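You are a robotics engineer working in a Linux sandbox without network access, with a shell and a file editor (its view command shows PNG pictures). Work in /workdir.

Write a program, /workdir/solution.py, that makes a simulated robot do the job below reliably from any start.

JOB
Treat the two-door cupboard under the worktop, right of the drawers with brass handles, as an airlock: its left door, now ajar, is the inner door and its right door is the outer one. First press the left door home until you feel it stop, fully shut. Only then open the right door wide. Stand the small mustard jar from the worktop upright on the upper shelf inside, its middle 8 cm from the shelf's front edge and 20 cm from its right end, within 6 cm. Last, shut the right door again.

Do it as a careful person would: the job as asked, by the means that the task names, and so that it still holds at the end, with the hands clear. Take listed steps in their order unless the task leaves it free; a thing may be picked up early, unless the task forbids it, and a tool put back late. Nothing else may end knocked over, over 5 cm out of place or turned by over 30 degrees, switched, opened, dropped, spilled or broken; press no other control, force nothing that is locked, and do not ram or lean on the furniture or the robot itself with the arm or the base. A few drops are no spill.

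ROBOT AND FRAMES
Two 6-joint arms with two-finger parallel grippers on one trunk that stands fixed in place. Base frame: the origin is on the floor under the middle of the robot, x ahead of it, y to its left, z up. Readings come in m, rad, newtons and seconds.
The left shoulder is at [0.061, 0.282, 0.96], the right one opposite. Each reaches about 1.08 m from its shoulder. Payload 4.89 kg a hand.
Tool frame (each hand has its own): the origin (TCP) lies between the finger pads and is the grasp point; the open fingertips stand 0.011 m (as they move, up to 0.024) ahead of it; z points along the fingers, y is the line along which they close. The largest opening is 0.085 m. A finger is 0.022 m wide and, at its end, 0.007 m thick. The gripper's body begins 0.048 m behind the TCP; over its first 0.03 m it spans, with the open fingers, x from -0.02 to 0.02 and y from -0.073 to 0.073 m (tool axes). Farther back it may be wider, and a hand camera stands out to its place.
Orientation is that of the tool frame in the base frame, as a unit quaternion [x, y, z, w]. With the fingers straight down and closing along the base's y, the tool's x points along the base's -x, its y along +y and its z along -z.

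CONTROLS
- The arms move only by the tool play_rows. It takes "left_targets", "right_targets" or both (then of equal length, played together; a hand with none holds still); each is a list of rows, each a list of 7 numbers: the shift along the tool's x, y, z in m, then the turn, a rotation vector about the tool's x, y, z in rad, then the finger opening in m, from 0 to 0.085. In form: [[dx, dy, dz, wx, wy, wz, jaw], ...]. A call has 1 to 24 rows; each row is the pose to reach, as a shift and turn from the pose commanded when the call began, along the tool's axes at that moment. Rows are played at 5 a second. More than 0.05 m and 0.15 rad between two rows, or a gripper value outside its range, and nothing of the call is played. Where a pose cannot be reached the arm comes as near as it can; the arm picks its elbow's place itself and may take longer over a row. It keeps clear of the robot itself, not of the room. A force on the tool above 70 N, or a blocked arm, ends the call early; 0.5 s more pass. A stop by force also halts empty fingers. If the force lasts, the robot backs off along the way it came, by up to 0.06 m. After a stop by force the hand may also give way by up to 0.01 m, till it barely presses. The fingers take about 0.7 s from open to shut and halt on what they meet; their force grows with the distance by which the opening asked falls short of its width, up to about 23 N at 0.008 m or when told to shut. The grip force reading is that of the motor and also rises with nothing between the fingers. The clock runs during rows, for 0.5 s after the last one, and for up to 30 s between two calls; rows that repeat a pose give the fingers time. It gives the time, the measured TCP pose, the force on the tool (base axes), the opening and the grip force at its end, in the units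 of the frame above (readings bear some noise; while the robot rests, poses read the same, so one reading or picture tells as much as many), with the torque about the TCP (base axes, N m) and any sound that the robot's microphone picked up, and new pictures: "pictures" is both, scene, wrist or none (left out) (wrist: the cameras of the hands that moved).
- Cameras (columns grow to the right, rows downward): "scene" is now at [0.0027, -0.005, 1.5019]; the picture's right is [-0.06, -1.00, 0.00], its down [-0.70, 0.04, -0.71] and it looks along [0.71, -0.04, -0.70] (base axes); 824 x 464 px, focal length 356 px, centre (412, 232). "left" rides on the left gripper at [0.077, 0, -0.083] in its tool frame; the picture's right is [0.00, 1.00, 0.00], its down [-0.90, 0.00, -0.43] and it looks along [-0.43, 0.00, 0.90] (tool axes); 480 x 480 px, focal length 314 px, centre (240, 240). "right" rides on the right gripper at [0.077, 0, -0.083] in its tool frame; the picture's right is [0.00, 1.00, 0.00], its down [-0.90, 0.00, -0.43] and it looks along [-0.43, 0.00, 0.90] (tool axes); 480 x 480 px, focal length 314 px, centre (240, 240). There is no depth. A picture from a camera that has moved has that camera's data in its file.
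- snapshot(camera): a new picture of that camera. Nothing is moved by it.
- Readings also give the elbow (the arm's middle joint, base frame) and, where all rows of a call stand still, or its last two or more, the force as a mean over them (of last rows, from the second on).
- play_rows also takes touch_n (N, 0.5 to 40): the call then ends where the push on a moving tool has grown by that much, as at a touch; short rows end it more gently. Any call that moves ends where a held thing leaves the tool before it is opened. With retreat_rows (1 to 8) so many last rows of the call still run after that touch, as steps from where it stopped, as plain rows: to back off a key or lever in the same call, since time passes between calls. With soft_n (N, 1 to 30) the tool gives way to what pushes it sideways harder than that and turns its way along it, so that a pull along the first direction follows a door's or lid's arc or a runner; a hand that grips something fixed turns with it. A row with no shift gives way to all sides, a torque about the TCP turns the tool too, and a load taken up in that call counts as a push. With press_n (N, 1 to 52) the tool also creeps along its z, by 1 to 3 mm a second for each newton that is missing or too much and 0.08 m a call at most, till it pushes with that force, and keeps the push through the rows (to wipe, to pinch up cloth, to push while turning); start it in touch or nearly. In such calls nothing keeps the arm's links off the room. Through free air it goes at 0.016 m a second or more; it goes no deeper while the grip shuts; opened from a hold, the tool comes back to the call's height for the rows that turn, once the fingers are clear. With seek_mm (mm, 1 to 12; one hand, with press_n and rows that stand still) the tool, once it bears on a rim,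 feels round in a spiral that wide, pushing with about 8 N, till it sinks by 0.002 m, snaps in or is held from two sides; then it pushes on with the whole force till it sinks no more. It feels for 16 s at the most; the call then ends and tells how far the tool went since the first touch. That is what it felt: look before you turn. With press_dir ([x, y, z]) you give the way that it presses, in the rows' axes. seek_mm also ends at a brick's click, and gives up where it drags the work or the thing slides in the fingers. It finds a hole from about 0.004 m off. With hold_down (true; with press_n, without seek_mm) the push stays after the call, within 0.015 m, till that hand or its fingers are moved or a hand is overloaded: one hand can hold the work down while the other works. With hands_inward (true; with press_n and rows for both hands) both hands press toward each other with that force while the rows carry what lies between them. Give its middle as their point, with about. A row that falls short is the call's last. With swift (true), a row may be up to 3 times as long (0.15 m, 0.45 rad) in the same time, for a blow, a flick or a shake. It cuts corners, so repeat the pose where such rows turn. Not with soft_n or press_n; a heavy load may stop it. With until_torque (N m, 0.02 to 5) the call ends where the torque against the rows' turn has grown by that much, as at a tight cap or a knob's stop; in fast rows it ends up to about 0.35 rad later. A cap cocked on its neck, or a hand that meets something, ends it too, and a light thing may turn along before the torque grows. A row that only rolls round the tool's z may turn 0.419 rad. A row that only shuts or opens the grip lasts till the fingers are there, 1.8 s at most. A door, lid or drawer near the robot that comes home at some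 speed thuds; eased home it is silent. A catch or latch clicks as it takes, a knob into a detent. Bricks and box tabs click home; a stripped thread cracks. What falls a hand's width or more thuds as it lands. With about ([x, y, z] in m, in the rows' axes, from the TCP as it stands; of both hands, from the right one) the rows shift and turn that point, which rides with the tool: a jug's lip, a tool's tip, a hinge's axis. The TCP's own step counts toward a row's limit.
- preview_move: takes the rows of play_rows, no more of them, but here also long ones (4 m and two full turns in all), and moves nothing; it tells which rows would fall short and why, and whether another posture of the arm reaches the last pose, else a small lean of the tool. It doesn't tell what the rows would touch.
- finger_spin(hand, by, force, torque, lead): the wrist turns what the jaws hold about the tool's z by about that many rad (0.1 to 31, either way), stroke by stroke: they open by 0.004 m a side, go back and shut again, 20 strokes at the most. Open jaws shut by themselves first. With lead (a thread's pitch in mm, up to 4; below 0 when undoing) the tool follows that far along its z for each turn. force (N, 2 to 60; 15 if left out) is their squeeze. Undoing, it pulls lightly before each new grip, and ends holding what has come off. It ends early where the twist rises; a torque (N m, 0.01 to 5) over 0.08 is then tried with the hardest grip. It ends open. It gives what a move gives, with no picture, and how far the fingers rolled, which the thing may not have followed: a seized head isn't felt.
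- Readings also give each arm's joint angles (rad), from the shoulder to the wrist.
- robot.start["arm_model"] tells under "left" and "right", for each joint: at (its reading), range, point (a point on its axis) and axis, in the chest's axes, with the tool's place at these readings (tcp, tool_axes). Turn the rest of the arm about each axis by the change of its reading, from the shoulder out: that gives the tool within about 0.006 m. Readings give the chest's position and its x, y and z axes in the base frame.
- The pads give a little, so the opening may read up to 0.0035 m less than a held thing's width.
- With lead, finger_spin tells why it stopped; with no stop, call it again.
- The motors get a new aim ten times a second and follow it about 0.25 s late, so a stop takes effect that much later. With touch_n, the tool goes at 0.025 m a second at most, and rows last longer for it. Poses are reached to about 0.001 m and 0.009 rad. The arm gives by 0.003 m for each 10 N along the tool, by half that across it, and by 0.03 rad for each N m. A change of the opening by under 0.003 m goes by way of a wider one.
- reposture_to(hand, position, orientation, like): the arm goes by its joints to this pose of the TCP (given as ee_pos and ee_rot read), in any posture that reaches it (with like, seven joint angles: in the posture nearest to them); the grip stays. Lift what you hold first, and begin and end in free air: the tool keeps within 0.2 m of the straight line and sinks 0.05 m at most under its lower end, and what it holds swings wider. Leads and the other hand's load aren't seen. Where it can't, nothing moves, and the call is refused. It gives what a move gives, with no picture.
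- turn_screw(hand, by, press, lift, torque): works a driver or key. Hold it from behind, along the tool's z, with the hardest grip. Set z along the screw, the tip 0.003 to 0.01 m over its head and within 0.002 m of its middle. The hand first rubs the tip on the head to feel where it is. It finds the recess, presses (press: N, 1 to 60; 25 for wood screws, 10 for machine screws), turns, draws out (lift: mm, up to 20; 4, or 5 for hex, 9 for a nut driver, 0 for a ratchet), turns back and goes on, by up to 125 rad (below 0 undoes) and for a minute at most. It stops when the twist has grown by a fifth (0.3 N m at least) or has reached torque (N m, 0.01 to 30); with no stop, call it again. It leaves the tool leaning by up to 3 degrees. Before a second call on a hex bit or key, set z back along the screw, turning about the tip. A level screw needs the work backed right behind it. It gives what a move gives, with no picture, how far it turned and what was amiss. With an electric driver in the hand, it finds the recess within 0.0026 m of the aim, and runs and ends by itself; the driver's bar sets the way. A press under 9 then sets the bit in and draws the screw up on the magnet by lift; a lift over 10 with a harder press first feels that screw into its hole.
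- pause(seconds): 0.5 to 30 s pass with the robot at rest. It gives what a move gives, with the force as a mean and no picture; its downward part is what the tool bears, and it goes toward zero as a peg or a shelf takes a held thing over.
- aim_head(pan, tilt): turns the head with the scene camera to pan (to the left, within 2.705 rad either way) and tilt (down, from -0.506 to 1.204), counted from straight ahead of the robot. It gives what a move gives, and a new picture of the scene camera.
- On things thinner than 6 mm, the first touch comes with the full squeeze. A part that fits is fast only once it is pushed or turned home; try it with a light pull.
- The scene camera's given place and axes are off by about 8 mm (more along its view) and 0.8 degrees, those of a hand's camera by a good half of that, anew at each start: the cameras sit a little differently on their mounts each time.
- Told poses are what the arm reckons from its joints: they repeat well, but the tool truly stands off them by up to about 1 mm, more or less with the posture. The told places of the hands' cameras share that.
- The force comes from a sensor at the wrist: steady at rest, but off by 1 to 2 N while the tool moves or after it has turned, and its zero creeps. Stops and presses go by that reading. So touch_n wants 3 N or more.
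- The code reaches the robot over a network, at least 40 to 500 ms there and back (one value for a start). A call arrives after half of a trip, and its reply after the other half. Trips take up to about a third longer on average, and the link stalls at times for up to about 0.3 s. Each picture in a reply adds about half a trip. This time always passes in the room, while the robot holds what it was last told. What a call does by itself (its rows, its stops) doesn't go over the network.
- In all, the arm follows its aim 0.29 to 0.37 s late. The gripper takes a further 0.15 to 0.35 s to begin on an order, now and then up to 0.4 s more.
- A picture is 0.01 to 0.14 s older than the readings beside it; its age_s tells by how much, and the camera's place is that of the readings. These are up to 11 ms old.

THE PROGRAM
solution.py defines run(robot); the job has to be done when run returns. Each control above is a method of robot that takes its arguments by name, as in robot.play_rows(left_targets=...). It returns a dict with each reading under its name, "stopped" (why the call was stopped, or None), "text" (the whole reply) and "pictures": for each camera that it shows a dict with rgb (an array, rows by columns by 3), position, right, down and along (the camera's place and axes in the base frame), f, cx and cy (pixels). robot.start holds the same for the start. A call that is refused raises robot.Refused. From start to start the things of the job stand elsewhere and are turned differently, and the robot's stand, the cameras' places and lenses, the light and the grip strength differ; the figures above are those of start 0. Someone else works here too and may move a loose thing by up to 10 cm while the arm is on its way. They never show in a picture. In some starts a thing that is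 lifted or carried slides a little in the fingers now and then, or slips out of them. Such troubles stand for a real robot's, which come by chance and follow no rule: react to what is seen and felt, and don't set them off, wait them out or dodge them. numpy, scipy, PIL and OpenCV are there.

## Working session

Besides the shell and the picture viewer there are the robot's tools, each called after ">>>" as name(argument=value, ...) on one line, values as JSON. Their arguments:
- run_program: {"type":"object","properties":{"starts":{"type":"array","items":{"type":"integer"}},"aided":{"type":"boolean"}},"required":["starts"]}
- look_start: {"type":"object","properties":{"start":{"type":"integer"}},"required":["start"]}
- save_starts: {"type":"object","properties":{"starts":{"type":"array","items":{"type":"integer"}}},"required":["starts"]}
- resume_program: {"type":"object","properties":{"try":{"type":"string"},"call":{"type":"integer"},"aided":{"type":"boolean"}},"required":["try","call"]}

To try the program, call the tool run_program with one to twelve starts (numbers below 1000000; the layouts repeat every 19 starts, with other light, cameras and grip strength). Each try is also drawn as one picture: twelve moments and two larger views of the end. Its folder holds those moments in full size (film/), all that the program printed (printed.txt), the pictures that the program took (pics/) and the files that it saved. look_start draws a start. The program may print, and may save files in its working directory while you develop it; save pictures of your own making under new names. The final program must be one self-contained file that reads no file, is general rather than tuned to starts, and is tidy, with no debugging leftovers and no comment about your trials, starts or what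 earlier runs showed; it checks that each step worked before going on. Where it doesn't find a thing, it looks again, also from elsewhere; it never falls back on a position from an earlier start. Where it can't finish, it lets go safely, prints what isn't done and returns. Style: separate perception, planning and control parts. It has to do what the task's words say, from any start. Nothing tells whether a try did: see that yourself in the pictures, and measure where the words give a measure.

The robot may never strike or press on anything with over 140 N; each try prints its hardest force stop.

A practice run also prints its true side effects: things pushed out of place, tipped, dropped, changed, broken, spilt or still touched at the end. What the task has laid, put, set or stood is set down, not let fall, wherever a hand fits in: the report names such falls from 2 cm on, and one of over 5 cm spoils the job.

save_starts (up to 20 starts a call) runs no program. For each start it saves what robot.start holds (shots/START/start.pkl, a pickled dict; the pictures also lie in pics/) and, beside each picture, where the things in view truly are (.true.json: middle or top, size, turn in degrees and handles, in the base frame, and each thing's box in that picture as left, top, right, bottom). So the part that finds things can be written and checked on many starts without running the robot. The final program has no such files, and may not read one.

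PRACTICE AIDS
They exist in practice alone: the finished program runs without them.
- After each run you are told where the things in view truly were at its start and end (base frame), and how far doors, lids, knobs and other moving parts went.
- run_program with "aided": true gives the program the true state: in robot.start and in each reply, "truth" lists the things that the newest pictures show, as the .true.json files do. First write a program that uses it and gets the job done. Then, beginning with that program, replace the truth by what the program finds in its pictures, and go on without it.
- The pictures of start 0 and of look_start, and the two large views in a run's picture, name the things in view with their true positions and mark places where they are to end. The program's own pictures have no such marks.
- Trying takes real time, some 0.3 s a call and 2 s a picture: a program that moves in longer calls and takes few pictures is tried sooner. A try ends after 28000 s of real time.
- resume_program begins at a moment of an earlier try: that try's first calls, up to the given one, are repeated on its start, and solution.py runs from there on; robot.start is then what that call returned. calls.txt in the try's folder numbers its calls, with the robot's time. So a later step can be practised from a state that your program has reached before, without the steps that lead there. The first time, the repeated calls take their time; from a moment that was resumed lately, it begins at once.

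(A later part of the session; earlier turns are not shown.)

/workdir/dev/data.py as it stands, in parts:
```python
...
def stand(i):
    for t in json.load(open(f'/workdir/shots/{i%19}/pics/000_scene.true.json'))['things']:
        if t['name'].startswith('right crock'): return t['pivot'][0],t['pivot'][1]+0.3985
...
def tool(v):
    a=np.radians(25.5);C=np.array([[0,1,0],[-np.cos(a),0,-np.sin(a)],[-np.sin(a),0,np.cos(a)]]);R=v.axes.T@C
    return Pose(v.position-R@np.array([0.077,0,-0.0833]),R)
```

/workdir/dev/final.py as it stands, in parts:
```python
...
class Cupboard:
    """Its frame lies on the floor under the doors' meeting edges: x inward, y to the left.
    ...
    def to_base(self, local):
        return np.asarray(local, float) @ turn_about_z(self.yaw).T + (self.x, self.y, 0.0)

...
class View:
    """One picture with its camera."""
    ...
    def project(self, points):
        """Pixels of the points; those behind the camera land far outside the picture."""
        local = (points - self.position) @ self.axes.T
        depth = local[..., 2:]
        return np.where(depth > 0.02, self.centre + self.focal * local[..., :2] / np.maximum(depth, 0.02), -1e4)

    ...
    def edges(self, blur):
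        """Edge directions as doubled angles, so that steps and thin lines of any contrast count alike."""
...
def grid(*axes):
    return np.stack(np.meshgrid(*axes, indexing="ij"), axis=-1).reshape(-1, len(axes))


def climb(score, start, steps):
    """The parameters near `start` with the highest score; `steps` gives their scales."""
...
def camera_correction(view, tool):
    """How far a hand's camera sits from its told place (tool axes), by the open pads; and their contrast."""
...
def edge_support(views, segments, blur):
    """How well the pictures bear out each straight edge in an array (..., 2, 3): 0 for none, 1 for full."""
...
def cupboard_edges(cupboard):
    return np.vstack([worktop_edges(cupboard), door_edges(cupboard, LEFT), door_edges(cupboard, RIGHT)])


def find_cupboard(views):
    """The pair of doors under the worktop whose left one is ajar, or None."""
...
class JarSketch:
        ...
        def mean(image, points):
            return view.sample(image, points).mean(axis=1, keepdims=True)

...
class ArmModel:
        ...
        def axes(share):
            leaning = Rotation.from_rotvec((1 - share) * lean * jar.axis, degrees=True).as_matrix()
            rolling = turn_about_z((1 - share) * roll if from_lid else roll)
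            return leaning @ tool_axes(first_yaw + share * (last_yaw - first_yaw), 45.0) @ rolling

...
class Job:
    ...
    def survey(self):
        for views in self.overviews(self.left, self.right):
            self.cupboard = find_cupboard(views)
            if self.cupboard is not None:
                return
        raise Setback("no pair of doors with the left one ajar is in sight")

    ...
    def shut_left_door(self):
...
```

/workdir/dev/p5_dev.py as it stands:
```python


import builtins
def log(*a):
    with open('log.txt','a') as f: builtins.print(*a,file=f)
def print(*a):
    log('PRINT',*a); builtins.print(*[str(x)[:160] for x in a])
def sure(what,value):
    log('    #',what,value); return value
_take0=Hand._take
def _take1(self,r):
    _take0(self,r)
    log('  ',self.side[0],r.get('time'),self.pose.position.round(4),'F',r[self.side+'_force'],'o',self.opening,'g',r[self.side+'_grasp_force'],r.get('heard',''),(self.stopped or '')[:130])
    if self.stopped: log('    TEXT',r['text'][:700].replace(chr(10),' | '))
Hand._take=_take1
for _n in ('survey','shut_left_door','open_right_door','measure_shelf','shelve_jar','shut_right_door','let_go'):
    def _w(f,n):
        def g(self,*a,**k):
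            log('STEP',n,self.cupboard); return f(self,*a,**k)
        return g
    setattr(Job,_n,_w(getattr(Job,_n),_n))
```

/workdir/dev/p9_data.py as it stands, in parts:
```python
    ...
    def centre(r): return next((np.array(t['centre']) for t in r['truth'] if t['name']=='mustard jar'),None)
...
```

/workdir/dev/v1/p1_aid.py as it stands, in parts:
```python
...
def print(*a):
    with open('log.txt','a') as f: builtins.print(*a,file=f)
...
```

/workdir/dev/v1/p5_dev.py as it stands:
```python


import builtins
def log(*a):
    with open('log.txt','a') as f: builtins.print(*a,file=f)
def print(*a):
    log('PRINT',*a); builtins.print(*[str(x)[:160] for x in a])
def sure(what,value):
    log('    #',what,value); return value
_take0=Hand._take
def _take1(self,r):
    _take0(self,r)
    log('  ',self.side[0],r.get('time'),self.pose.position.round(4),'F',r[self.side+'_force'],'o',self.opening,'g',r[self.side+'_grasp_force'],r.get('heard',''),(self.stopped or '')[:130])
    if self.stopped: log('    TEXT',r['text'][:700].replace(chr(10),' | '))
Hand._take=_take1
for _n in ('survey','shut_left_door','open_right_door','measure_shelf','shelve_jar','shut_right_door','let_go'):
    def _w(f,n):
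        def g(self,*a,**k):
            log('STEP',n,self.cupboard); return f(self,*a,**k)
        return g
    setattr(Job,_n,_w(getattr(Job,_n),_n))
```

View /workdir/dev/sheet.png

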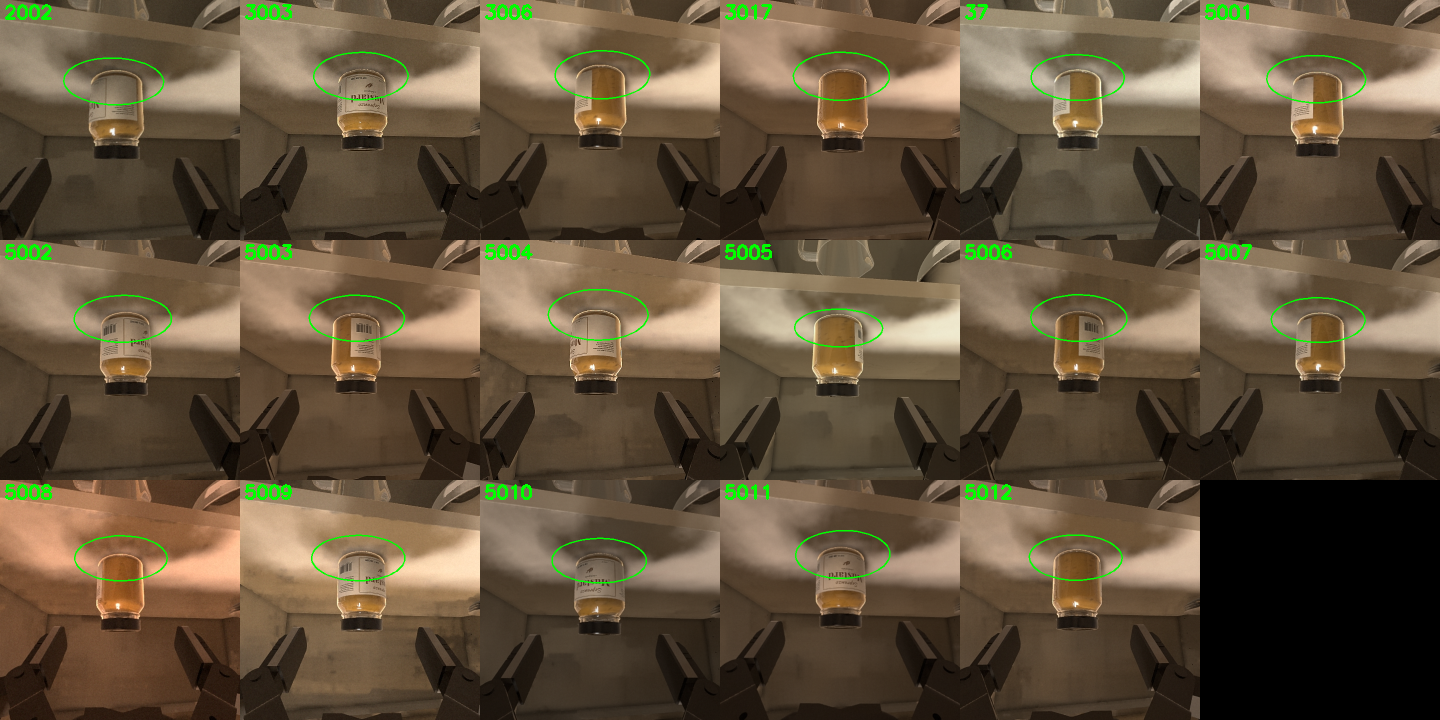

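>>> run_program(starts=[5013,5014,5015,5016,5017,5018,5019])

```text
start 5013: the program ran to its end; ended at 193 s after 68 calls; force stops 0; side effects: none; picture: runs/022_start5013/film.png
truly, at the start (base frame, m): left crockery cupboard door middle [0.625, 0.408, 0.511], turned to 20.0 degrees (shut 0.0, open 108.0); right crockery cupboard door middle [0.694, 0.001, 0.511], turned to 0.0 degrees (shut 0.0, open 108.0); mustard jar middle [0.889, 0.27, 0.943], turned -172.0 degrees; wire hook hanger middle [0.798, -0.299, 0.945], turned -90.0 degrees; lid middle [0.889, 0.27, 0.983], turned -172.0 degrees; cress leaf middle [0.802, -0.402, 0.953], turned -53.0 degrees; cress sprig middle [0.839, -0.382, 0.966], turned 171.0 degrees; pak choi leaf middle [0.793, -0.439, 0.957], turned 76.0 degrees; lettuce leaf middle [0.832, -0.401, 0.967], turned 70.0 degrees; radish sprout middle [0.804, -0.446, 0.972], turned -169.0 degrees; cress sprig middle [0.831, -0.429, 0.96], turned -90.0 degrees; cress sprig middle [0.852, -0.412, 0.986], turned -74.0 degrees; cress sprig middle [0.824, -0.449, 0.982], turned 50.0 degrees; pak choi leaf middle [0.803, -0.46, 0.965], turned -164.0 degrees; lettuce leaf middle [0.825, -0.435, 0.937], turned 33.0 degrees; cress leaf middle [0.825, -0.468, 0.98], turned -160.0 degrees
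truly, at the end (base frame, m): left crockery cupboard door middle [0.694, 0.399, 0.511], turned to -0.0 degrees (shut 0.0, open 108.0); right crockery cupboard door middle [0.694, 0.001, 0.511], turned to -0.0 degrees (shut 0.0, open 108.0); wire hook hanger middle [0.798, -0.299, 0.945], turned -90.0 degrees; pak choi leaf middle [0.793, -0.439, 0.957], turned 76.0 degrees; cress leaf middle [0.802, -0.402, 0.953], turned -53.0 degrees; radish sprout middle [0.804, -0.446, 0.972], turned -169.0 degrees; radish sprout middle [0.831, -0.36, 0.967], turned -68.0 degrees; pak choi leaf middle [0.803, -0.46, 0.965], turned -164.0 degrees; cress sprig middle [0.813, -0.423, 0.949], turned -80.0 degrees; lettuce leaf middle [0.832, -0.401, 0.967], turned 70.0 degrees; cress leaf middle [0.826, -0.389, 0.943], turned -116.0 degrees; cress sprig middle [0.839, -0.382, 0.966], turned 171.0 degrees; cress sprig middle [0.824, -0.449, 0.982], turned 50.0 degrees
truly, parts that move: left crockery cupboard door turns from 0 (shut) to 108 (open) degrees: 20 at the start, -0 to 20 on the way, -0 at the end; right crockery cupboard door turns from 0 (shut) to 108 (open) degrees: 0 at the start, 0 to 97.5 on the way, -0 at the end; kitchen scale tare button slides from 0 (shut) to 2 (open) mm: -0 at the start, -0 to -0 on the way, -0 at the end
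Done: the jar stands on the upper shelf and both doors are shut.

start 5014: the program ran to its end; ended at 169 s after 68 calls; force stops 0; side effects: none; picture: runs/022_start5014/film.png
truly, at the start (base frame, m): left crockery cupboard door middle [0.725, 0.408, 0.511], turned to 20.0 degrees (shut 0.0, open 108.0); right crockery cupboard door middle [0.794, 0.001, 0.511], turned to 0.0 degrees (shut 0.0, open 108.0); mustard jar middle [0.896, 0.17, 0.943], turned -131.0 degrees; lid middle [0.896, 0.17, 0.983], turned -131.0 degrees
truly, at the end (base frame, m): left crockery cupboard door middle [0.794, 0.399, 0.511], turned to -0.0 degrees (shut 0.0, open 108.0); right crockery cupboard door middle [0.794, 0.001, 0.511], turned to -0.0 degrees (shut 0.0, open 108.0)
truly, parts that move: left crockery cupboard door turns from 0 (shut) to 108 (open) degrees: 20 at the start, -0 to 20 on the way, -0 at the end; right crockery cupboard door turns from 0 (shut) to 108 (open) degrees: 0 at the start, 0 to 97.4 on the way, -0 at the end
Done: the jar stands on the upper shelf and both doors are shut.

start 5015: the program ran to its end; ended at 175 s after 68 calls; force stops 0; side effects: none; picture: runs/022_start5015/film.png
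truly, at the start (base frame, m): left crockery cupboard door middle [0.725, 0.308, 0.511], turned to 20.0 degrees (shut 0.0, open 108.0); right crockery cupboard door middle [0.794, -0.099, 0.511], turned to 0.0 degrees (shut 0.0, open 108.0); mustard jar middle [0.893, 0.099, 0.943], turned 41.0 degrees; lid middle [0.893, 0.099, 0.983], turned 41.0 degrees
truly, at the end (base frame, m): left crockery cupboard door middle [0.794, 0.299, 0.511], turned to -0.0 degrees (shut 0.0, open 108.0); right crockery cupboard door middle [0.794, -0.099, 0.511], turned to -0.0 degrees (shut 0.0, open 108.0)
truly, parts that move: left crockery cupboard door turns from 0 (shut) to 108 (open) degrees: 20 at the start, -0 to 20 on the way, -0 at the end; right crockery cupboard door turns from 0 (shut) to 108 (open) degrees: 0 at the start, 0 to 97 on the way, -0 at the end
Done: the jar stands on the upper shelf and both doors are shut.

start 5016: the program ran to its end; ended at 168 s after 68 calls; force stops 0; side effects: none; picture: runs/022_start5016/film.png
truly, at the start (base frame, m): left crockery cupboard door middle [0.725, 0.358, 0.511], turned to 20.0 degrees (shut 0.0, open 108.0); right crockery cupboard door middle [0.794, -0.049, 0.511], turned to 0.0 degrees (shut 0.0, open 108.0); mustard jar middle [1.015, 0.189, 0.943], turned -92.0 degrees; top crockery cupboard shelf top [1.082, 0.15, 0.52], turned -90.0 degrees
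truly, at the end (base frame, m): left crockery cupboard door middle [0.794, 0.349, 0.511], turned to -0.0 degrees (shut 0.0, open 108.0); right crockery cupboard door middle [0.794, -0.049, 0.511], turned to -0.0 degrees (shut 0.0, open 108.0)
truly, parts that move: left crockery cupboard door turns from 0 (shut) to 108 (open) degrees: 20 at the start, -0 to 20 on the way, -0 at the end; right crockery cupboard door turns from 0 (shut) to 108 (open) degrees: 0 at the start, 0 to 98 on the way, -0 at the end
Done: the jar stands on the upper shelf and both doors are shut.

start 5017: the program ran to its end; ended at 94 s after 45 calls; force stops 0; side effects: none; picture: runs/022_start5017/film.png
truly, at the start (base frame, m): left crockery cupboard door middle [0.625, 0.408, 0.511], turned to 20.0 degrees (shut 0.0, open 108.0); right crockery cupboard door middle [0.694, 0.001, 0.511], turned to 0.0 degrees (shut 0.0, open 108.0); mustard jar middle [0.794, 0.264, 0.943], turned -113.0 degrees; lid middle [0.794, 0.264, 0.983], turned -113.0 degrees; wire hook hanger middle [0.798, -0.299, 0.945], turned -90.0 degrees; radish sprout middle [0.831, -0.36, 0.967], turned -68.0 degrees; cress sprig middle [0.839, -0.382, 0.966], turned 171.0 degrees; cress leaf middle [0.802, -0.402, 0.953], turned -53.0 degrees; cress leaf middle [0.86, -0.359, 0.953], turned -4.0 degrees; lettuce leaf middle [0.832, -0.401, 0.967], turned 70.0 degrees; pak choi leaf middle [0.793, -0.439, 0.957], turned 76.0 degrees
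truly, at the end (base frame, m): left crockery cupboard door middle [0.694, 0.399, 0.511], turned to -0.0 degrees (shut 0.0, open 108.0); right crockery cupboard door middle [0.694, 0.001, 0.511], turned to 0.0 degrees (shut 0.0, open 108.0); mustard jar middle [0.794, 0.264, 0.943], turned -113.0 degrees; wire hook hanger middle [0.798, -0.299, 0.945], turned -90.0 degrees; pak choi leaf middle [0.793, -0.439, 0.957], turned 76.0 degrees; cress leaf middle [0.802, -0.402, 0.953], turned -53.0 degrees; lid middle [0.794, 0.264, 0.983], turned -113.0 degrees; radish sprout middle [0.831, -0.36, 0.967], turned -68.0 degrees; pak choi leaf middle [0.803, -0.46, 0.965], turned -164.0 degrees; cress sprig middle [0.813, -0.423, 0.949], turned -80.0 degrees; lettuce leaf middle [0.832, -0.401, 0.967], turned 70.0 degrees; cress sprig middle [0.839, -0.382, 0.966], turned 171.0 degrees; cress sprig middle [0.824, -0.449, 0.982], turned 50.0 degrees; cress sprig middle [0.831, -0.429, 0.96], turned -90.0 degrees
truly, parts that move: left crockery cupboard door turns from 0 (shut) to 108 (open) degrees: 20 at the start, -0 to 20 on the way, -0 at the end; right crockery cupboard door turns from 0 (shut) to 108 (open) degrees: 0 at the start, 0 to 0 on the way, 0 at the end
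Trying to press the left door home: the door was not felt to stop at its frame.
Trying to press the left door home: the door was not felt to stop at its frame.
Trying to press the left door home: the door was not felt to stop at its frame.
Not done: press the left door home; open the right door wide; find the upper shelf; stand the jar on the shelf; shut the right door.

start 5018: the program ran to its end; ended at 198 s after 68 calls; force stops 0; side effects: none; picture: runs/022_start5018/film.png
truly, at the start (base frame, m): left crockery cupboard door middle [0.675, 0.358, 0.511], turned to 20.0 degrees (shut 0.0, open 108.0); right crockery cupboard door middle [0.744, -0.049, 0.511], turned to 0.0 degrees (shut 0.0, open 108.0); mustard jar middle [0.847, 0.17, 0.943], turned 80.0 degrees; wire hook hanger middle [0.848, -0.349, 0.945], turned -90.0 degrees; lid middle [0.847, 0.17, 0.983], turned 80.0 degrees
truly, at the end (base frame, m): left crockery cupboard door middle [0.744, 0.349, 0.511], turned to -0.0 degrees (shut 0.0, open 108.0); right crockery cupboard door middle [0.744, -0.049, 0.511], turned to -0.0 degrees (shut 0.0, open 108.0)
truly, parts that move: left crockery cupboard door turns from 0 (shut) to 108 (open) degrees: 20 at the start, -0 to 20 on the way, -0 at the end; right crockery cupboard door turns from 0 (shut) to 108 (open) degrees: 0 at the start, 0 to 98.5 on the way, -0 at the end
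Done: the jar stands on the upper shelf and both doors are shut.

start 5019: the program ran to its end; ended at 177 s after 68 calls; force stops 0; side effects: none; picture: runs/022_start5019/film.png
truly, at the start (base frame, m): left crockery cupboard door middle [0.725, 0.358, 0.511], turned to 20.0 degrees (shut 0.0, open 108.0); right crockery cupboard door middle [0.794, -0.049, 0.511], turned to 0.0 degrees (shut 0.0, open 108.0); mustard jar middle [0.894, 0.121, 0.943], turned -126.0 degrees; lid middle [0.894, 0.121, 0.983], turned -126.0 degrees; wire hook hanger middle [0.898, -0.35, 0.945], turned -90.0 degrees
truly, at the end (base frame, m): left crockery cupboard door middle [0.794, 0.349, 0.511], turned to -0.0 degrees (shut 0.0, open 108.0); right crockery cupboard door middle [0.794, -0.049, 0.511], turned to -0.0 degrees (shut 0.0, open 108.0)
truly, parts that move: left crockery cupboard door turns from 0 (shut) to 108 (open) degrees: 20 at the start, -0 to 20 on the way, -0 at the end; right crockery cupboard door turns from 0 (shut) to 108 (open) degrees: 0 at the start, 0 to 98 on the way, -0 at the end
Done: the jar stands on the upper shelf and both doors are shut.
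```

```bash
cd /workdir/dev; python rep2.py 022; md5sum ../solution.py final.py; grep -n "open(\|pickle\|truth\|imwrite\|print(" ../solution.py; grep -n "#" ../solution.py | grep -v -- "-----"
```

```text
5013 16 seen [11.  3.] hand [-5.  2.] | []
5014 17 seen [20.  2.] hand [-1. -2.] | []
5015 18 seen [-1.  3.] hand [-13.   0.] | []
5016 0 seen [1. 1.] hand [-7. -1.] | []
7a6ac6263a1c8b69c6df22d6f3694f9d  ../solution.py
7a6ac6263a1c8b69c6df22d6f3694f9d  final.py
1057:            print(f"Trying to {name}: {setback}.")
1066:                print("Not done:", "; ".join(name for name, _, _ in steps[done:]) + ".")
1068:    print("Done: the jar stands on the upper shelf and both doors are shut.")
21:# Geometry: the sizes of the furniture and the jar. Where they stand is found by looking.
136:# Perception: the cupboard and its shelf by their edges, the jar by its lid and its colour.
404:# Planning: tool paths, and the lean of the tool that keeps the whole arm clear.
676:# Control: one hand's moves, grips and pictures, and its handling of the jar.
794:# The job: its steps in their order, each one checked, and tried again after a setback.
810:    # Looking round
882:    # The doors
960:    # The jar
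1018:    # Getting clearTraceback (most recent call last):
  File "/workdir/dev/rep2.py", line 12, in <module>
    p=load(low[-1]);T=tool(F.View(p));v=F.View(p,T.axes@s);jar=F.find_jar(v,F.places_around(goal),F.STANDING);foot=None if jar is None else jar.place
           ~~~^^^^
IndexError: list index out of range
```

View /workdir/dev/sheet.png

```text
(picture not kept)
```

```bash
cd /workdir/dev; sed -i "s|    p=load(low\[-1\]);|    if not low: print(n,'FAILED',open(r+'/printed.txt').read()[-120:]);continue\n    p=load(low[-1]);|" rep2.py; python rep2.py 022; ls ../runs/022_start5017/pics/*.png | xargs -n1 basename | tr '\n' ' '; cat > t14.py <<'E'
import sys,glob,json,cv2,numpy as np
import final as F
from data import stand,tool
def load(f):
    p=json.load(open(f[:-4]+'.json'));p['rgb']=cv2.imread(f)[...,::-1];return p
def views(r):
    fs=sorted(glob.glob(r+'/pics/*.png'))[4:7];out=[];info=[]
    for f in fs:
        p=load(f);v=F.View(p)
        if 'scene' not in f:
            T=tool(v);s,c=F.camera_correction(v,T);info.append((f[-9:-4],(1000*s).round(1),round(float(c),2)))
            if c>F.LEAST_PAD_CONTRAST: v=F.View(p,T.axes@s)
        v.rgb=p['rgb'];v.name=f;out.append(v)
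    return out,info
if __name__=='__main__':
    r='/workdir/runs/022_start5017';vs,info=views(r);print([v.name[-14:] for v in vs],info)
    X,Y=stand(5017);c=F.find_cupboard(vs);print(c,X,Y)
    ims=[]
    for v in vs:
        im=np.ascontiguousarray(v.rgb[...,::-1])
        for cc,col in ((c,(0,255,0)),(F.Cupboard(X,Y,0,20),(0,0,255))):
            for s in F.cupboard_edges(cc):
                for p in v.project(np.linspace(s[0],s[1],14)):
                    if abs(p).max()<3000: cv2.circle(im,tuple(np.round(p).astype(int)),1,col,-1)
        ims.append(cv2.copyMakeBorder(im,0,480-im.shape[0],0,0,0))
    cv2.imwrite('m.png',np.hstack(ims))
E
python t14.py
```

```text
5013 16 seen [11.  3.] hand [-5.  2.] | []
5014 17 seen [20.  2.] hand [-1. -2.] | []
5015 18 seen [-1.  3.] hand [-13.   0.] | []
5016 0 seen [1. 1.] hand [-7. -1.] | []
5017 FAILED ss the left door home; open the right door wide; find the upper shelf; stand the jar on the shelf; shut the right door.

5018 2 seen [10.  2.] hand [-4. -2.] | []
5019 3 seen [11. -0.] hand [-3. -3.] | []
000_left.png 000_right.png 000_scene.png 003_scene.png 004_scene.png 005_left.png 006_right.png 017_scene.png 018_scene.png 019_left.png 020_right.png 033_scene.png 034_scene.png 035_left.png 036_right.png 049_scene.png 050_scene.png 051_left.png 052_right.png ['/004_scene.png', 's/005_left.png', '/006_right.png'] [('_left', array([-0.9, -3.6,  6.9]), 0.7), ('right', array([ 2.5, -1. , -9.3]), 0.55)]
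Cupboard(x=np.float64(0.6846254803133237), y=np.float64(0.20284972987602606), yaw=np.float64(-0.13740934255000803), left_angle=np.float64(19.70379099074839), right_angle=0.0, shelf_setback=0.036, shelf_z=0.511) 0.685 0.1995
```

View /workdir/dev/m.png

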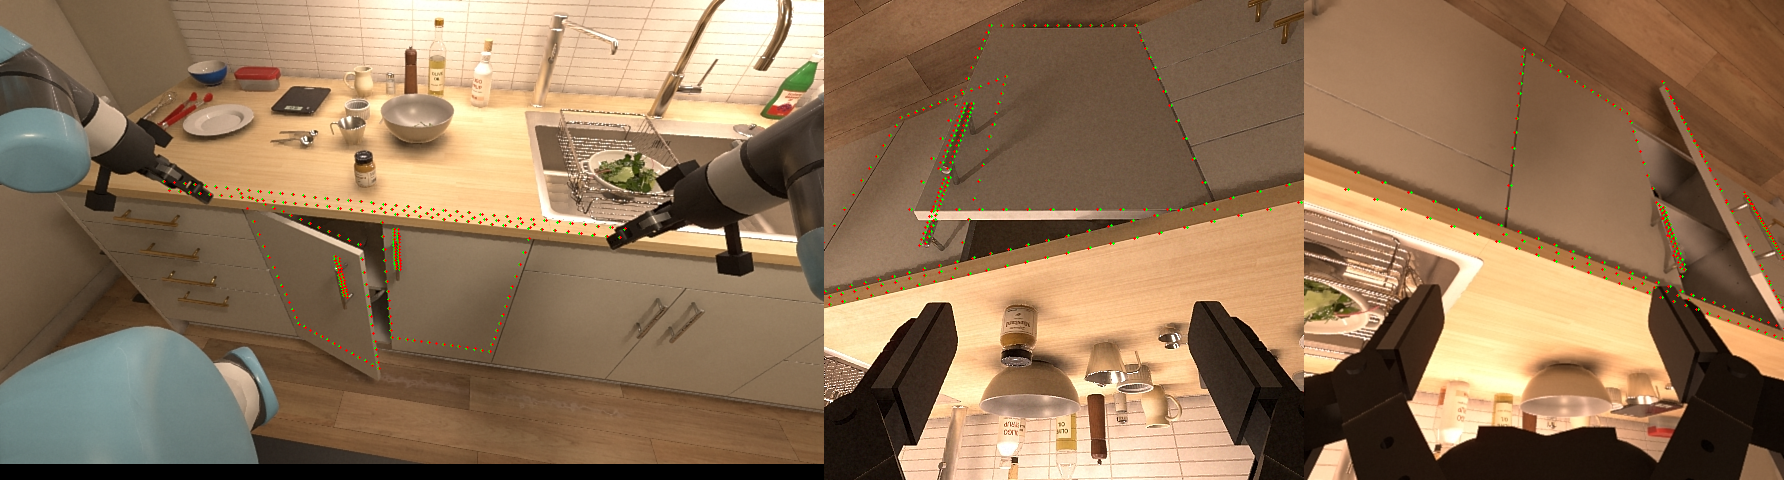

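```bash
cd /workdir; head -32 runs/022_start5017/calls.txt | tr '\n' ';'; echo; head -16 runs/022_start5018/calls.txt | tr '\n' ';'; ls runs/022_start5017; cd dev; cat > p11_press.py <<'E'


def run(robot):
    job=Job(robot);job.survey()
    try: job.shut_left_door();print('ok',job.cupboard)
    except Setback as s: print('SETBACK',s,job.cupboard)
E
cat final.py p5_dev.py p11_press.py > ../solution.py
```

```text
1 2.1 s play_rows;2 4.5 s play_rows;3 6.0 s aim_head;4 6.6 s snapshot;5 7.3 s snapshot;6 8.5 s snapshot;7 14.4 s play_rows;8 17.4 s play_rows;9 23.3 s play_rows;10 26.8 s play_rows;11 29.7 s play_rows;12 32.0 s play_rows;13 33.2 s play_rows;14 34.7 s aim_head;15 35.4 s snapshot;16 36.0 s snapshot;17 37.1 s snapshot;18 39.0 s play_rows;19 40.2 s play_rows;20 43.8 s play_rows;21 46.7 s play_rows;22 52.5 s play_rows;23 53.7 s play_rows;24 56.8 s play_rows;25 58.8 s play_rows;26 60.1 s play_rows;27 61.5 s aim_head;28 62.2 s snapshot;29 62.8 s snapshot;30 63.9 s snapshot;31 65.6 s play_rows;32 66.8 s play_rows;
1 2.2 s play_rows;2 4.7 s play_rows;3 6.2 s aim_head;4 6.9 s snapshot;5 7.9 s snapshot;6 9.4 s snapshot;7 15.4 s play_rows;8 20.7 s play_rows;9 25.6 s play_rows;10 28.6 s play_rows;11 31.2 s play_rows;12 34.8 s play_rows;13 35.2 s snapshot;14 38.4 s play_rows;15 41.1 s play_rows;16 44.2 s play_rows;calls.txt
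film
film.png
pics
printed.txt
solution.py
```

>>> run_program(starts=[5017], aided=true)

```text
start 5017: the program ran to its end; ended at 38 s after 17 calls; force stops 0; side effects: none; picture: runs/023_start5017/film.png
truly, at the start (base frame, m): left crockery cupboard door middle [0.625, 0.408, 0.511], turned to 20.0 degrees (shut 0.0, open 108.0); right crockery cupboard door middle [0.694, 0.001, 0.511], turned to 0.0 degrees (shut 0.0, open 108.0); mustard jar middle [0.794, 0.264, 0.943], turned -113.0 degrees; lid middle [0.794, 0.264, 0.983], turned -113.0 degrees; wire hook hanger middle [0.798, -0.299, 0.945], turned -90.0 degrees; radish sprout middle [0.831, -0.36, 0.967], turned -68.0 degrees; cress sprig middle [0.839, -0.382, 0.966], turned 171.0 degrees; cress leaf middle [0.802, -0.402, 0.953], turned -53.0 degrees; cress leaf middle [0.86, -0.359, 0.953], turned -4.0 degrees; lettuce leaf middle [0.832, -0.401, 0.967], turned 70.0 degrees; pak choi leaf middle [0.793, -0.439, 0.957], turned 76.0 degrees
truly, at the end (base frame, m): left crockery cupboard door middle [0.694, 0.399, 0.511], turned to -0.0 degrees (shut 0.0, open 108.0); right crockery cupboard door middle [0.694, 0.001, 0.511], turned to 0.0 degrees (shut 0.0, open 108.0); mustard jar middle [0.794, 0.264, 0.943], turned -113.0 degrees; wire hook hanger middle [0.798, -0.299, 0.945], turned -90.0 degrees; pak choi leaf middle [0.793, -0.439, 0.957], turned 76.0 degrees; cress leaf middle [0.802, -0.402, 0.953], turned -53.0 degrees; lid middle [0.794, 0.264, 0.983], turned -113.0 degrees; radish sprout middle [0.831, -0.36, 0.967], turned -68.0 degrees; pak choi leaf middle [0.803, -0.46, 0.965], turned -164.0 degrees; cress sprig middle [0.813, -0.423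, 0.949], turned -80.0 degrees; lettuce leaf middle [0.832, -0.401, 0.967], turned 70.0 degrees; cress leaf middle [0.826, -0.389, 0.943], turned -116.0 degrees; cress sprig middle [0.839, -0.382, 0.966], turned 171.0 degrees; cress sprig middle [0.824, -0.449, 0.982], turned 50.0 degrees; cress sprig middle [0.831, -0.429, 0.96], turned -90.0 degrees
truly, parts that move: left crockery cupboard door turns from 0 (shut) to 108 (open) degrees: 20 at the start, -0 to 20 on the way, -0 at the end; right crockery cupboard door turns from 0 (shut) to 108 (open) degrees: 0 at the start, 0 to 0 on the way, 0 at the end
SETBACK the door was not felt to stop at its frame Cupboard(x=np.float64(0.6501529668556829), y=np.float64(0.19104383982657813), yaw=np.float64(0.2527787418762366), left_angle=0.0, right_angle=0.0, shelf_setback
```

```bash
cd /workdir; cp dev/final.py solution.py; cat runs/023_start5017/log.txt | cut -c1-420
```

```text
   l 0.0 [0.5368 0.3019 1.1376] F [0.0, 0.0, 0.0] o 0.0851 g 0.2  
   r 0.0 [ 0.552  -0.0999  1.1102] F [0.0, 0.0, 0.0] o 0.0851 g 0.0  
STEP survey None
   l 2.2 [0.4402 0.4801 1.1199] F [-1.6, 1.1, -0.7] o 0.0851 g 0.0  
   r 4.8 [ 0.4395 -0.27    1.1205] F [1.4, 1.4, -0.7] o 0.0851 g 0.1  
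STEP shut_left_door Cupboard(x=np.float64(0.6501529668556829), y=np.float64(0.19104383982657813), yaw=np.float64(0.2527787418762366), left_angle=np.float64(5.726930193638091), right_angle=0.0, shelf_setback=0.036, shelf_z=0.511)
   l 14.8 [0.5588 0.3462 0.7504] F [-2.3, 1.8, 0.1] o 0.0 g 19.3  
   l 17.8 [0.6068 0.3422 0.7496] F [-0.7, -0.3, 0.1] o 0.0 g 19.5  
   l 23.7 [0.6417 0.3401 0.7498] F [-0.4, -0.2, -0.2] o 0.0 g 19.8 click 
   l 27.1 [0.6596 0.3393 0.7504] F [0.4, 0.3, -0.1] o 0.0 g 18.8  
   l 30.3 [0.5402 0.3392 1.0205] F [1.1, -0.1, -0.3] o 0.0 g 19.1  
   l 32.4 [0.4412 0.4795 1.12  ] F [1.2, -0.5, -0.2] o 0.0851 g 0.0  
   r 33.6 [ 0.4407 -0.2706  1.1189] F [1.6, 1.1, -0.5] o 0.0851 g 0.0  
PRINT SETBACK the door was not felt to stop at its frame Cupboard(x=np.float64(0.6501529668556829), y=np.float64(0.19104383982657813), yaw=np.float64(0.2527787418762366), left_angle=0.0, right_angle=0.0, shelf_setback=0.036, shelf_z=0.511)
```

```bash
cd /workdir/dev; nproc; cat > t15.py <<'E'
import sys,glob,json,cv2,numpy as np,time
import final as F
from data import stand
from t14 import views
for r in ('022','023'):
    vs,info=views(f'/workdir/runs/{r}_start5017');X,Y=stand(5017);print(info)
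    rng=np.random.default_rng(0);base=[v.position.copy() for v in vs]
    fronts=F.grid(np.arange(0.45,1.1,0.01),[0.15],np.arange(-20,21,2.0))
    def support(states,edges,blur): return F.edge_support(vs,np.array([edges(F.Cupboard(*s)) for s in states]),blur).mean(axis=1)
    for k in range(4):
        for v,b in zip(vs,base): v.position=b+(k>0)*rng.normal(0,0.001,3)
        s=support(fronts,F.worktop_edges,5);o=np.argsort(-s)[:8]
        t=time.time();c=F.find_cupboard(vs);t=time.time()-t
        print(r,k,np.round([c.x,c.y,c.yaw,c.left_angle],3),'score',support([(c.x,c.y,c.yaw,c.left_angle),(X,Y,0,20)],F.cupboard_edges,3).round(2),'t %.1f'%t,[(round(fronts[i][0],2),int(fronts[i][2]),round(float(s[i]),2)) for i in o])
E
python t15.py | sed 's/np.float64//g'
```

```text
2
[('_left', array([-0.9, -3.6,  6.9]), 0.7), ('right', array([ 2.5, -1. , -9.3]), 0.55)]
022 0 [ 0.685  0.203 -0.137 19.704] score [0.35 0.35] t 1.8 [((0.65), 0, 0.64), ((0.66), 2, 0.63), ((0.64), 0, 0.63), ((0.65), 2, 0.62), ((0.68), 0, 0.61), ((0.66), -2, 0.61), ((0.67), -2, 0.6), ((0.66), 0, 0.6)]
022 1 [0.648 0.19  0.536 5.194] score [0.34 0.34] t 1.8 [((0.64), 0, 0.64), ((0.65), 0, 0.64), ((0.66), 2, 0.63), ((0.65), 2, 0.63), ((0.66), -2, 0.62), ((0.68), 0, 0.61), ((0.67), 0, 0.6), ((0.64), 2, 0.6)]
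022 2 [ 0.686  0.203 -0.314 19.786] score [0.35 0.34] t 1.6 [((0.65), 0, 0.64), ((0.66), 2, 0.63), ((0.64), 0, 0.62), ((0.65), 2, 0.61), ((0.68), 0, 0.6), ((0.66), -2, 0.6), ((0.66), 0, 0.6), ((0.67), 2, 0.6)]
022 3 [ 0.684  0.203 -0.039 19.647] score [0.35 0.35] t 1.7 [((0.65), 0, 0.64), ((0.66), 2, 0.63), ((0.64), 0, 0.63), ((0.65), 2, 0.61), ((0.68), 0, 0.61), ((0.66), -2, 0.61), ((0.67), -2, 0.59), ((0.66), 0, 0.59)]
[('_left', array([-0.9, -3.7,  6.9]), 0.69), ('right', array([ 2.7, -1. , -9.2]), 0.57)]
023 0 [0.65  0.191 0.095 5.297] score [0.34 0.35] t 1.6 [((0.65), 0, 0.64), ((0.66), 2, 0.63), ((0.64), 0, 0.63), ((0.65), 2, 0.62), ((0.66), -2, 0.61), ((0.68), 0, 0.61), ((0.66), 0, 0.6), ((0.65), -2, 0.6)]
023 1 [0.647 0.191 0.415 5.139] score [0.34 0.35] t 1.6 [((0.65), 0, 0.64), ((0.64), 0, 0.64), ((0.66), 2, 0.63), ((0.65), 2, 0.62), ((0.66), -2, 0.62), ((0.68), 0, 0.61), ((0.65), -2, 0.6), ((0.67), 0, 0.6)]
023 2 [0.651 0.191 0.162 5.492] score [0.34 0.34] t 1.6 [((0.65), 0, 0.64), ((0.66), 2, 0.63), ((0.64), 0, 0.62), ((0.65), 2, 0.61), ((0.66), -2, 0.61), ((0.66), 0, 0.61), ((0.68), 0, 0.6), ((0.65), -2, 0.6)]
023 3 [ 0.685  0.202 -0.03  19.795] score [0.35 0.35] t 1.6 [((0.65), 0, 0.64), ((0.66), 2, 0.63), ((0.64), 0, 0.62), ((0.65), 2, 0.61), ((0.68), 0, 0.61), ((0.66), -2, 0.61), ((0.66), 0, 0.6), ((0.67), -2, 0.6)]
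```

```bash
cd /workdir/dev; cat > t16.py <<'E'
import sys,glob,json,cv2,numpy as np,pickle,os
cv2.setNumThreads(1)
import final as F
from data import stand
from t14 import views
from multiprocessing import Pool
def runs():
    seen={};
    for r in sorted(glob.glob('/workdir/runs/0*_start*')):
        fs=[os.path.basename(f) for f in sorted(glob.glob(r+'/pics/*.png'))][4:7]
        if fs==['004_scene.png','005_left.png','006_right.png']: seen[int(r.split('start')[-1])]=r
    return seen
def one(a):
    n,r=a;vs,info=views(r);X,Y=stand(n);out={}
    for name,use in (('all',vs),('hands',vs[1:])):
        def support(states,edges,blur,use=use): return F.edge_support(use,np.array([edges(F.Cupboard(*s)) for s in states]),blur).mean(axis=1)
        def refined(s):
            for blur in (5,3): s=F.climb(lambda *s:support([s],F.cupboard_edges,blur)[0],s,(0.01,0.01,1,2))
            return s
        fronts=F.grid(np.arange(0.45,1.1,0.01),[0.15],np.arange(-20,21,2.0)).reshape(-1,21,3)
        sc=support(fronts.reshape(-1,3),F.worktop_edges,5).reshape(-1,21);best=fronts[np.arange(len(sc)),sc.argmax(1)];found=[]
        for x,y,yaw in best[np.argsort(-sc.max(1))[:10]]:
            st=[(*F.Cupboard(x,y,yaw).to_base((0,al,0))[:2],yaw,aj) for al,aj in F.grid(np.arange(-0.4,0.4,0.015),np.arange(8,48,4))]
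            found.append(refined(np.array(st[support(st,F.cupboard_edges,5).argmax()])))
        found=np.array(found);out[name]=(found-[X,Y,0,20],support(found,F.cupboard_edges,3))
    return n,out,info
if __name__=='__main__':
    R=runs();print(len(R))
    with Pool(2) as p: res=p.map(one,list(R.items()),1)
    pickle.dump(res,open('t16.pkl','wb'))
E
OMP_NUM_THREADS=1 timeout 570 python t16.py; cat > t17.py <<'E'
import pickle,numpy as np
res=pickle.load(open('t16.pkl','rb'))
for name in ('all','hands'):
    rows=[]
    for n,out,info in res:
        e,s=out[name];ok=(abs(e)<[0.02,0.025,2,3.5]).all(1)
        rows.append((n,s[ok].max() if ok.any() else 0,s[~ok].max() if (~ok).any() else 0,np.argmax(ok),*e[s.argmax()]))
    r=np.array(rows);m=r[:,1]-r[:,2];o=np.argsort(m)[:5]
    print(name,'true min/med',r[:,1].min().round(2),np.median(r[:,1]).round(2),'wrong max',r[:,2].max().round(2),'worst margins',[(int(r[i,0]),round(float(m[i]),2)) for i in o],'first ok rank max',r[:,3].max())
    print('   err rms',np.sqrt((r[:,4:]**2).mean(0)).round(4),'max',abs(r[:,4:]).max(0).round(4))
E
python t17.py
```

```text
94
all true min/med 0.36 0.44 wrong max 0.4 worst margins [(5018, 0.01), (5017, 0.02), (999001, 0.03), (2012, 0.04), (22, 0.04)] first ok rank max 3.0
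   err rms [0.0051 0.0041 0.2982 0.7574] max [0.0105 0.0107 1.2196 3.1315]
hands true min/med 0.38 0.42 wrong max 0.39 worst margins [(5014, 0.02), (1005, 0.03), (3019, 0.04), (2012, 0.04), (1007, 0.04)] first ok rank max 1.0
   err rms [0.0044 0.0029 0.2708 0.5957] max [0.0112 0.0069 0.999  1.4023]
```

```bash
cd /workdir/dev; cat > t18.py <<'E'
import pickle,numpy as np,cv2
cv2.setNumThreads(1)
import final as F
from data import stand
from t14 import views
from t16 import runs
from multiprocessing import Pool
R=runs()
def one(a):
    n,out,info=a;vs,_=views(R[n]);X,Y=stand(n);T=np.array([X,Y,0,20]);o={}
    c=np.vstack([out['all'][0],out['hands'][0]]);keep=[]
    for e in c:
        if all((abs(e-k)>[0.004,0.004,0.5,1]).any() for k in keep): keep.append(e)
    def support(states,use,blur): return F.edge_support(use,np.array([F.cupboard_edges(F.Cupboard(*s)) for s in states]),blur).mean(axis=1)
    for name,use,blur in (('hands2',vs[1:],2),('hands1.5',vs[1:],1.5)):
        f=np.array([F.climb(lambda *s:support([s],use,blur)[0],e+T,(0.005,0.005,0.5,1)) for e in keep]);o[name]=(f-T,support(f,use,blur))
    # each view gets its own small shift
    f=o['hands2'][0]+T;tot=0
    for v in vs:
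        c0=v.centre.copy();r=(12 if v is vs[0] else 4);best=-1
        for sh in F.grid(np.arange(-r,r+1,2.),np.arange(-r,r+1,2.)):
            v.centre=c0+sh;best=np.maximum(best,support(f,[v],2))
        v.centre=c0;tot=tot+best/3
    o['nuis']=(f-T,tot)
    return n,o,info
if __name__=='__main__':
    res=pickle.load(open('t16.pkl','rb'))
    for n,out,info in res:
        if n in (5018,5017,999001,2012,5014,1005):
            for name in out:
                e,s=out[name];ok=(abs(e)<[0.02,0.025,2,3.5]).all(1);i=np.where(~ok,s,0).argmax();print(n,name,'true',s[ok].max().round(2),'wrong',s[i].round(2),e[i].round(3))
    with Pool(2) as p: res=p.map(one,res,1)
    pickle.dump(res,open('t18.pkl','wb'))
E
OMP_NUM_THREADS=1 timeout 570 python t18.py; sed -i "s/res=pickle.load(open('t16.pkl','rb'))/import sys;res=pickle.load(open(sys.argv[1],'rb'))/; s/for name in ('all','hands'):/for name in res[0][1]:/" t17.py; python t17.py t18.pkl
```

```text
1005 all true 0.41 wrong 0.36 [-1.000e-02 -5.000e-03  3.550e-01 -7.818e+00]
1005 hands true 0.4 wrong 0.37 [-6.000e-03 -6.000e-03  7.000e-03 -7.106e+00]
2012 all true 0.4 wrong 0.36 [-1.0000e-02 -6.0000e-03 -1.1720e+00 -1.2051e+01]
2012 hands true 0.41 wrong 0.37 [-4.000e-03 -5.000e-03 -1.840e-01 -7.792e+00]
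999001 all true 0.4 wrong 0.37 [-9.000e-03 -4.000e-03  1.790e-01 -8.254e+00]
999001 hands true 0.42 wrong 0.37 [-6.000e-03 -4.000e-03  2.860e-01 -7.387e+00]
5014 all true 0.45 wrong 0.45 [-0.004 -0.006 -0.418 -0.752]
5014 hands true 0.41 wrong 0.39 [-5.00e-03 -7.00e-03 -6.00e-02 -6.96e+00]
5017 all true 0.36 wrong 0.34 [-3.5000e-02 -9.0000e-03  9.5000e-02 -1.4703e+01]
5017 hands true 0.43 wrong 0.31 [-1.000e-03 -3.650e-01 -6.810e-01  1.283e+01]
5018 all true 0.38 wrong 0.37 [-0.017  0.008 -2.029 -2.82 ]
5018 hands true 0.42 wrong 0.37 [-2.000e-03 -3.000e-03  2.350e-01 -7.547e+00]
hands2 true min/med 0.36 0.42 wrong max 0.4 worst margins [(5014, 0.03), (2009, 0.03), (1005, 0.03), (5003, 0.04), (3009, 0.04)] first ok rank max 3.0
   err rms [0.0037 0.0025 0.2537 0.48  ] max [0.0105 0.0074 0.8504 1.3382]
hands1.5 true min/med 0.39 0.46 wrong max 0.45 worst margins [(5014, 0.03), (2009, 0.03), (1005, 0.04), (5003, 0.04), (3002, 0.05)] first ok rank max 3.0
   err rms [0.0034 0.0026 0.2475 0.4786] max [0.0105 0.0079 0.7035 1.4971]
nuis true min/med 0.37 0.43 wrong max 0.38 worst margins [(34, 0.03), (5012, 0.04), (2010, 0.04), (15, 0.05), (2012, 0.05)] first ok rank max 3.0
   err rms [0.0037 0.0025 0.2536 0.4768] max [0.0105 0.0074 0.8504 1.3382]
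```

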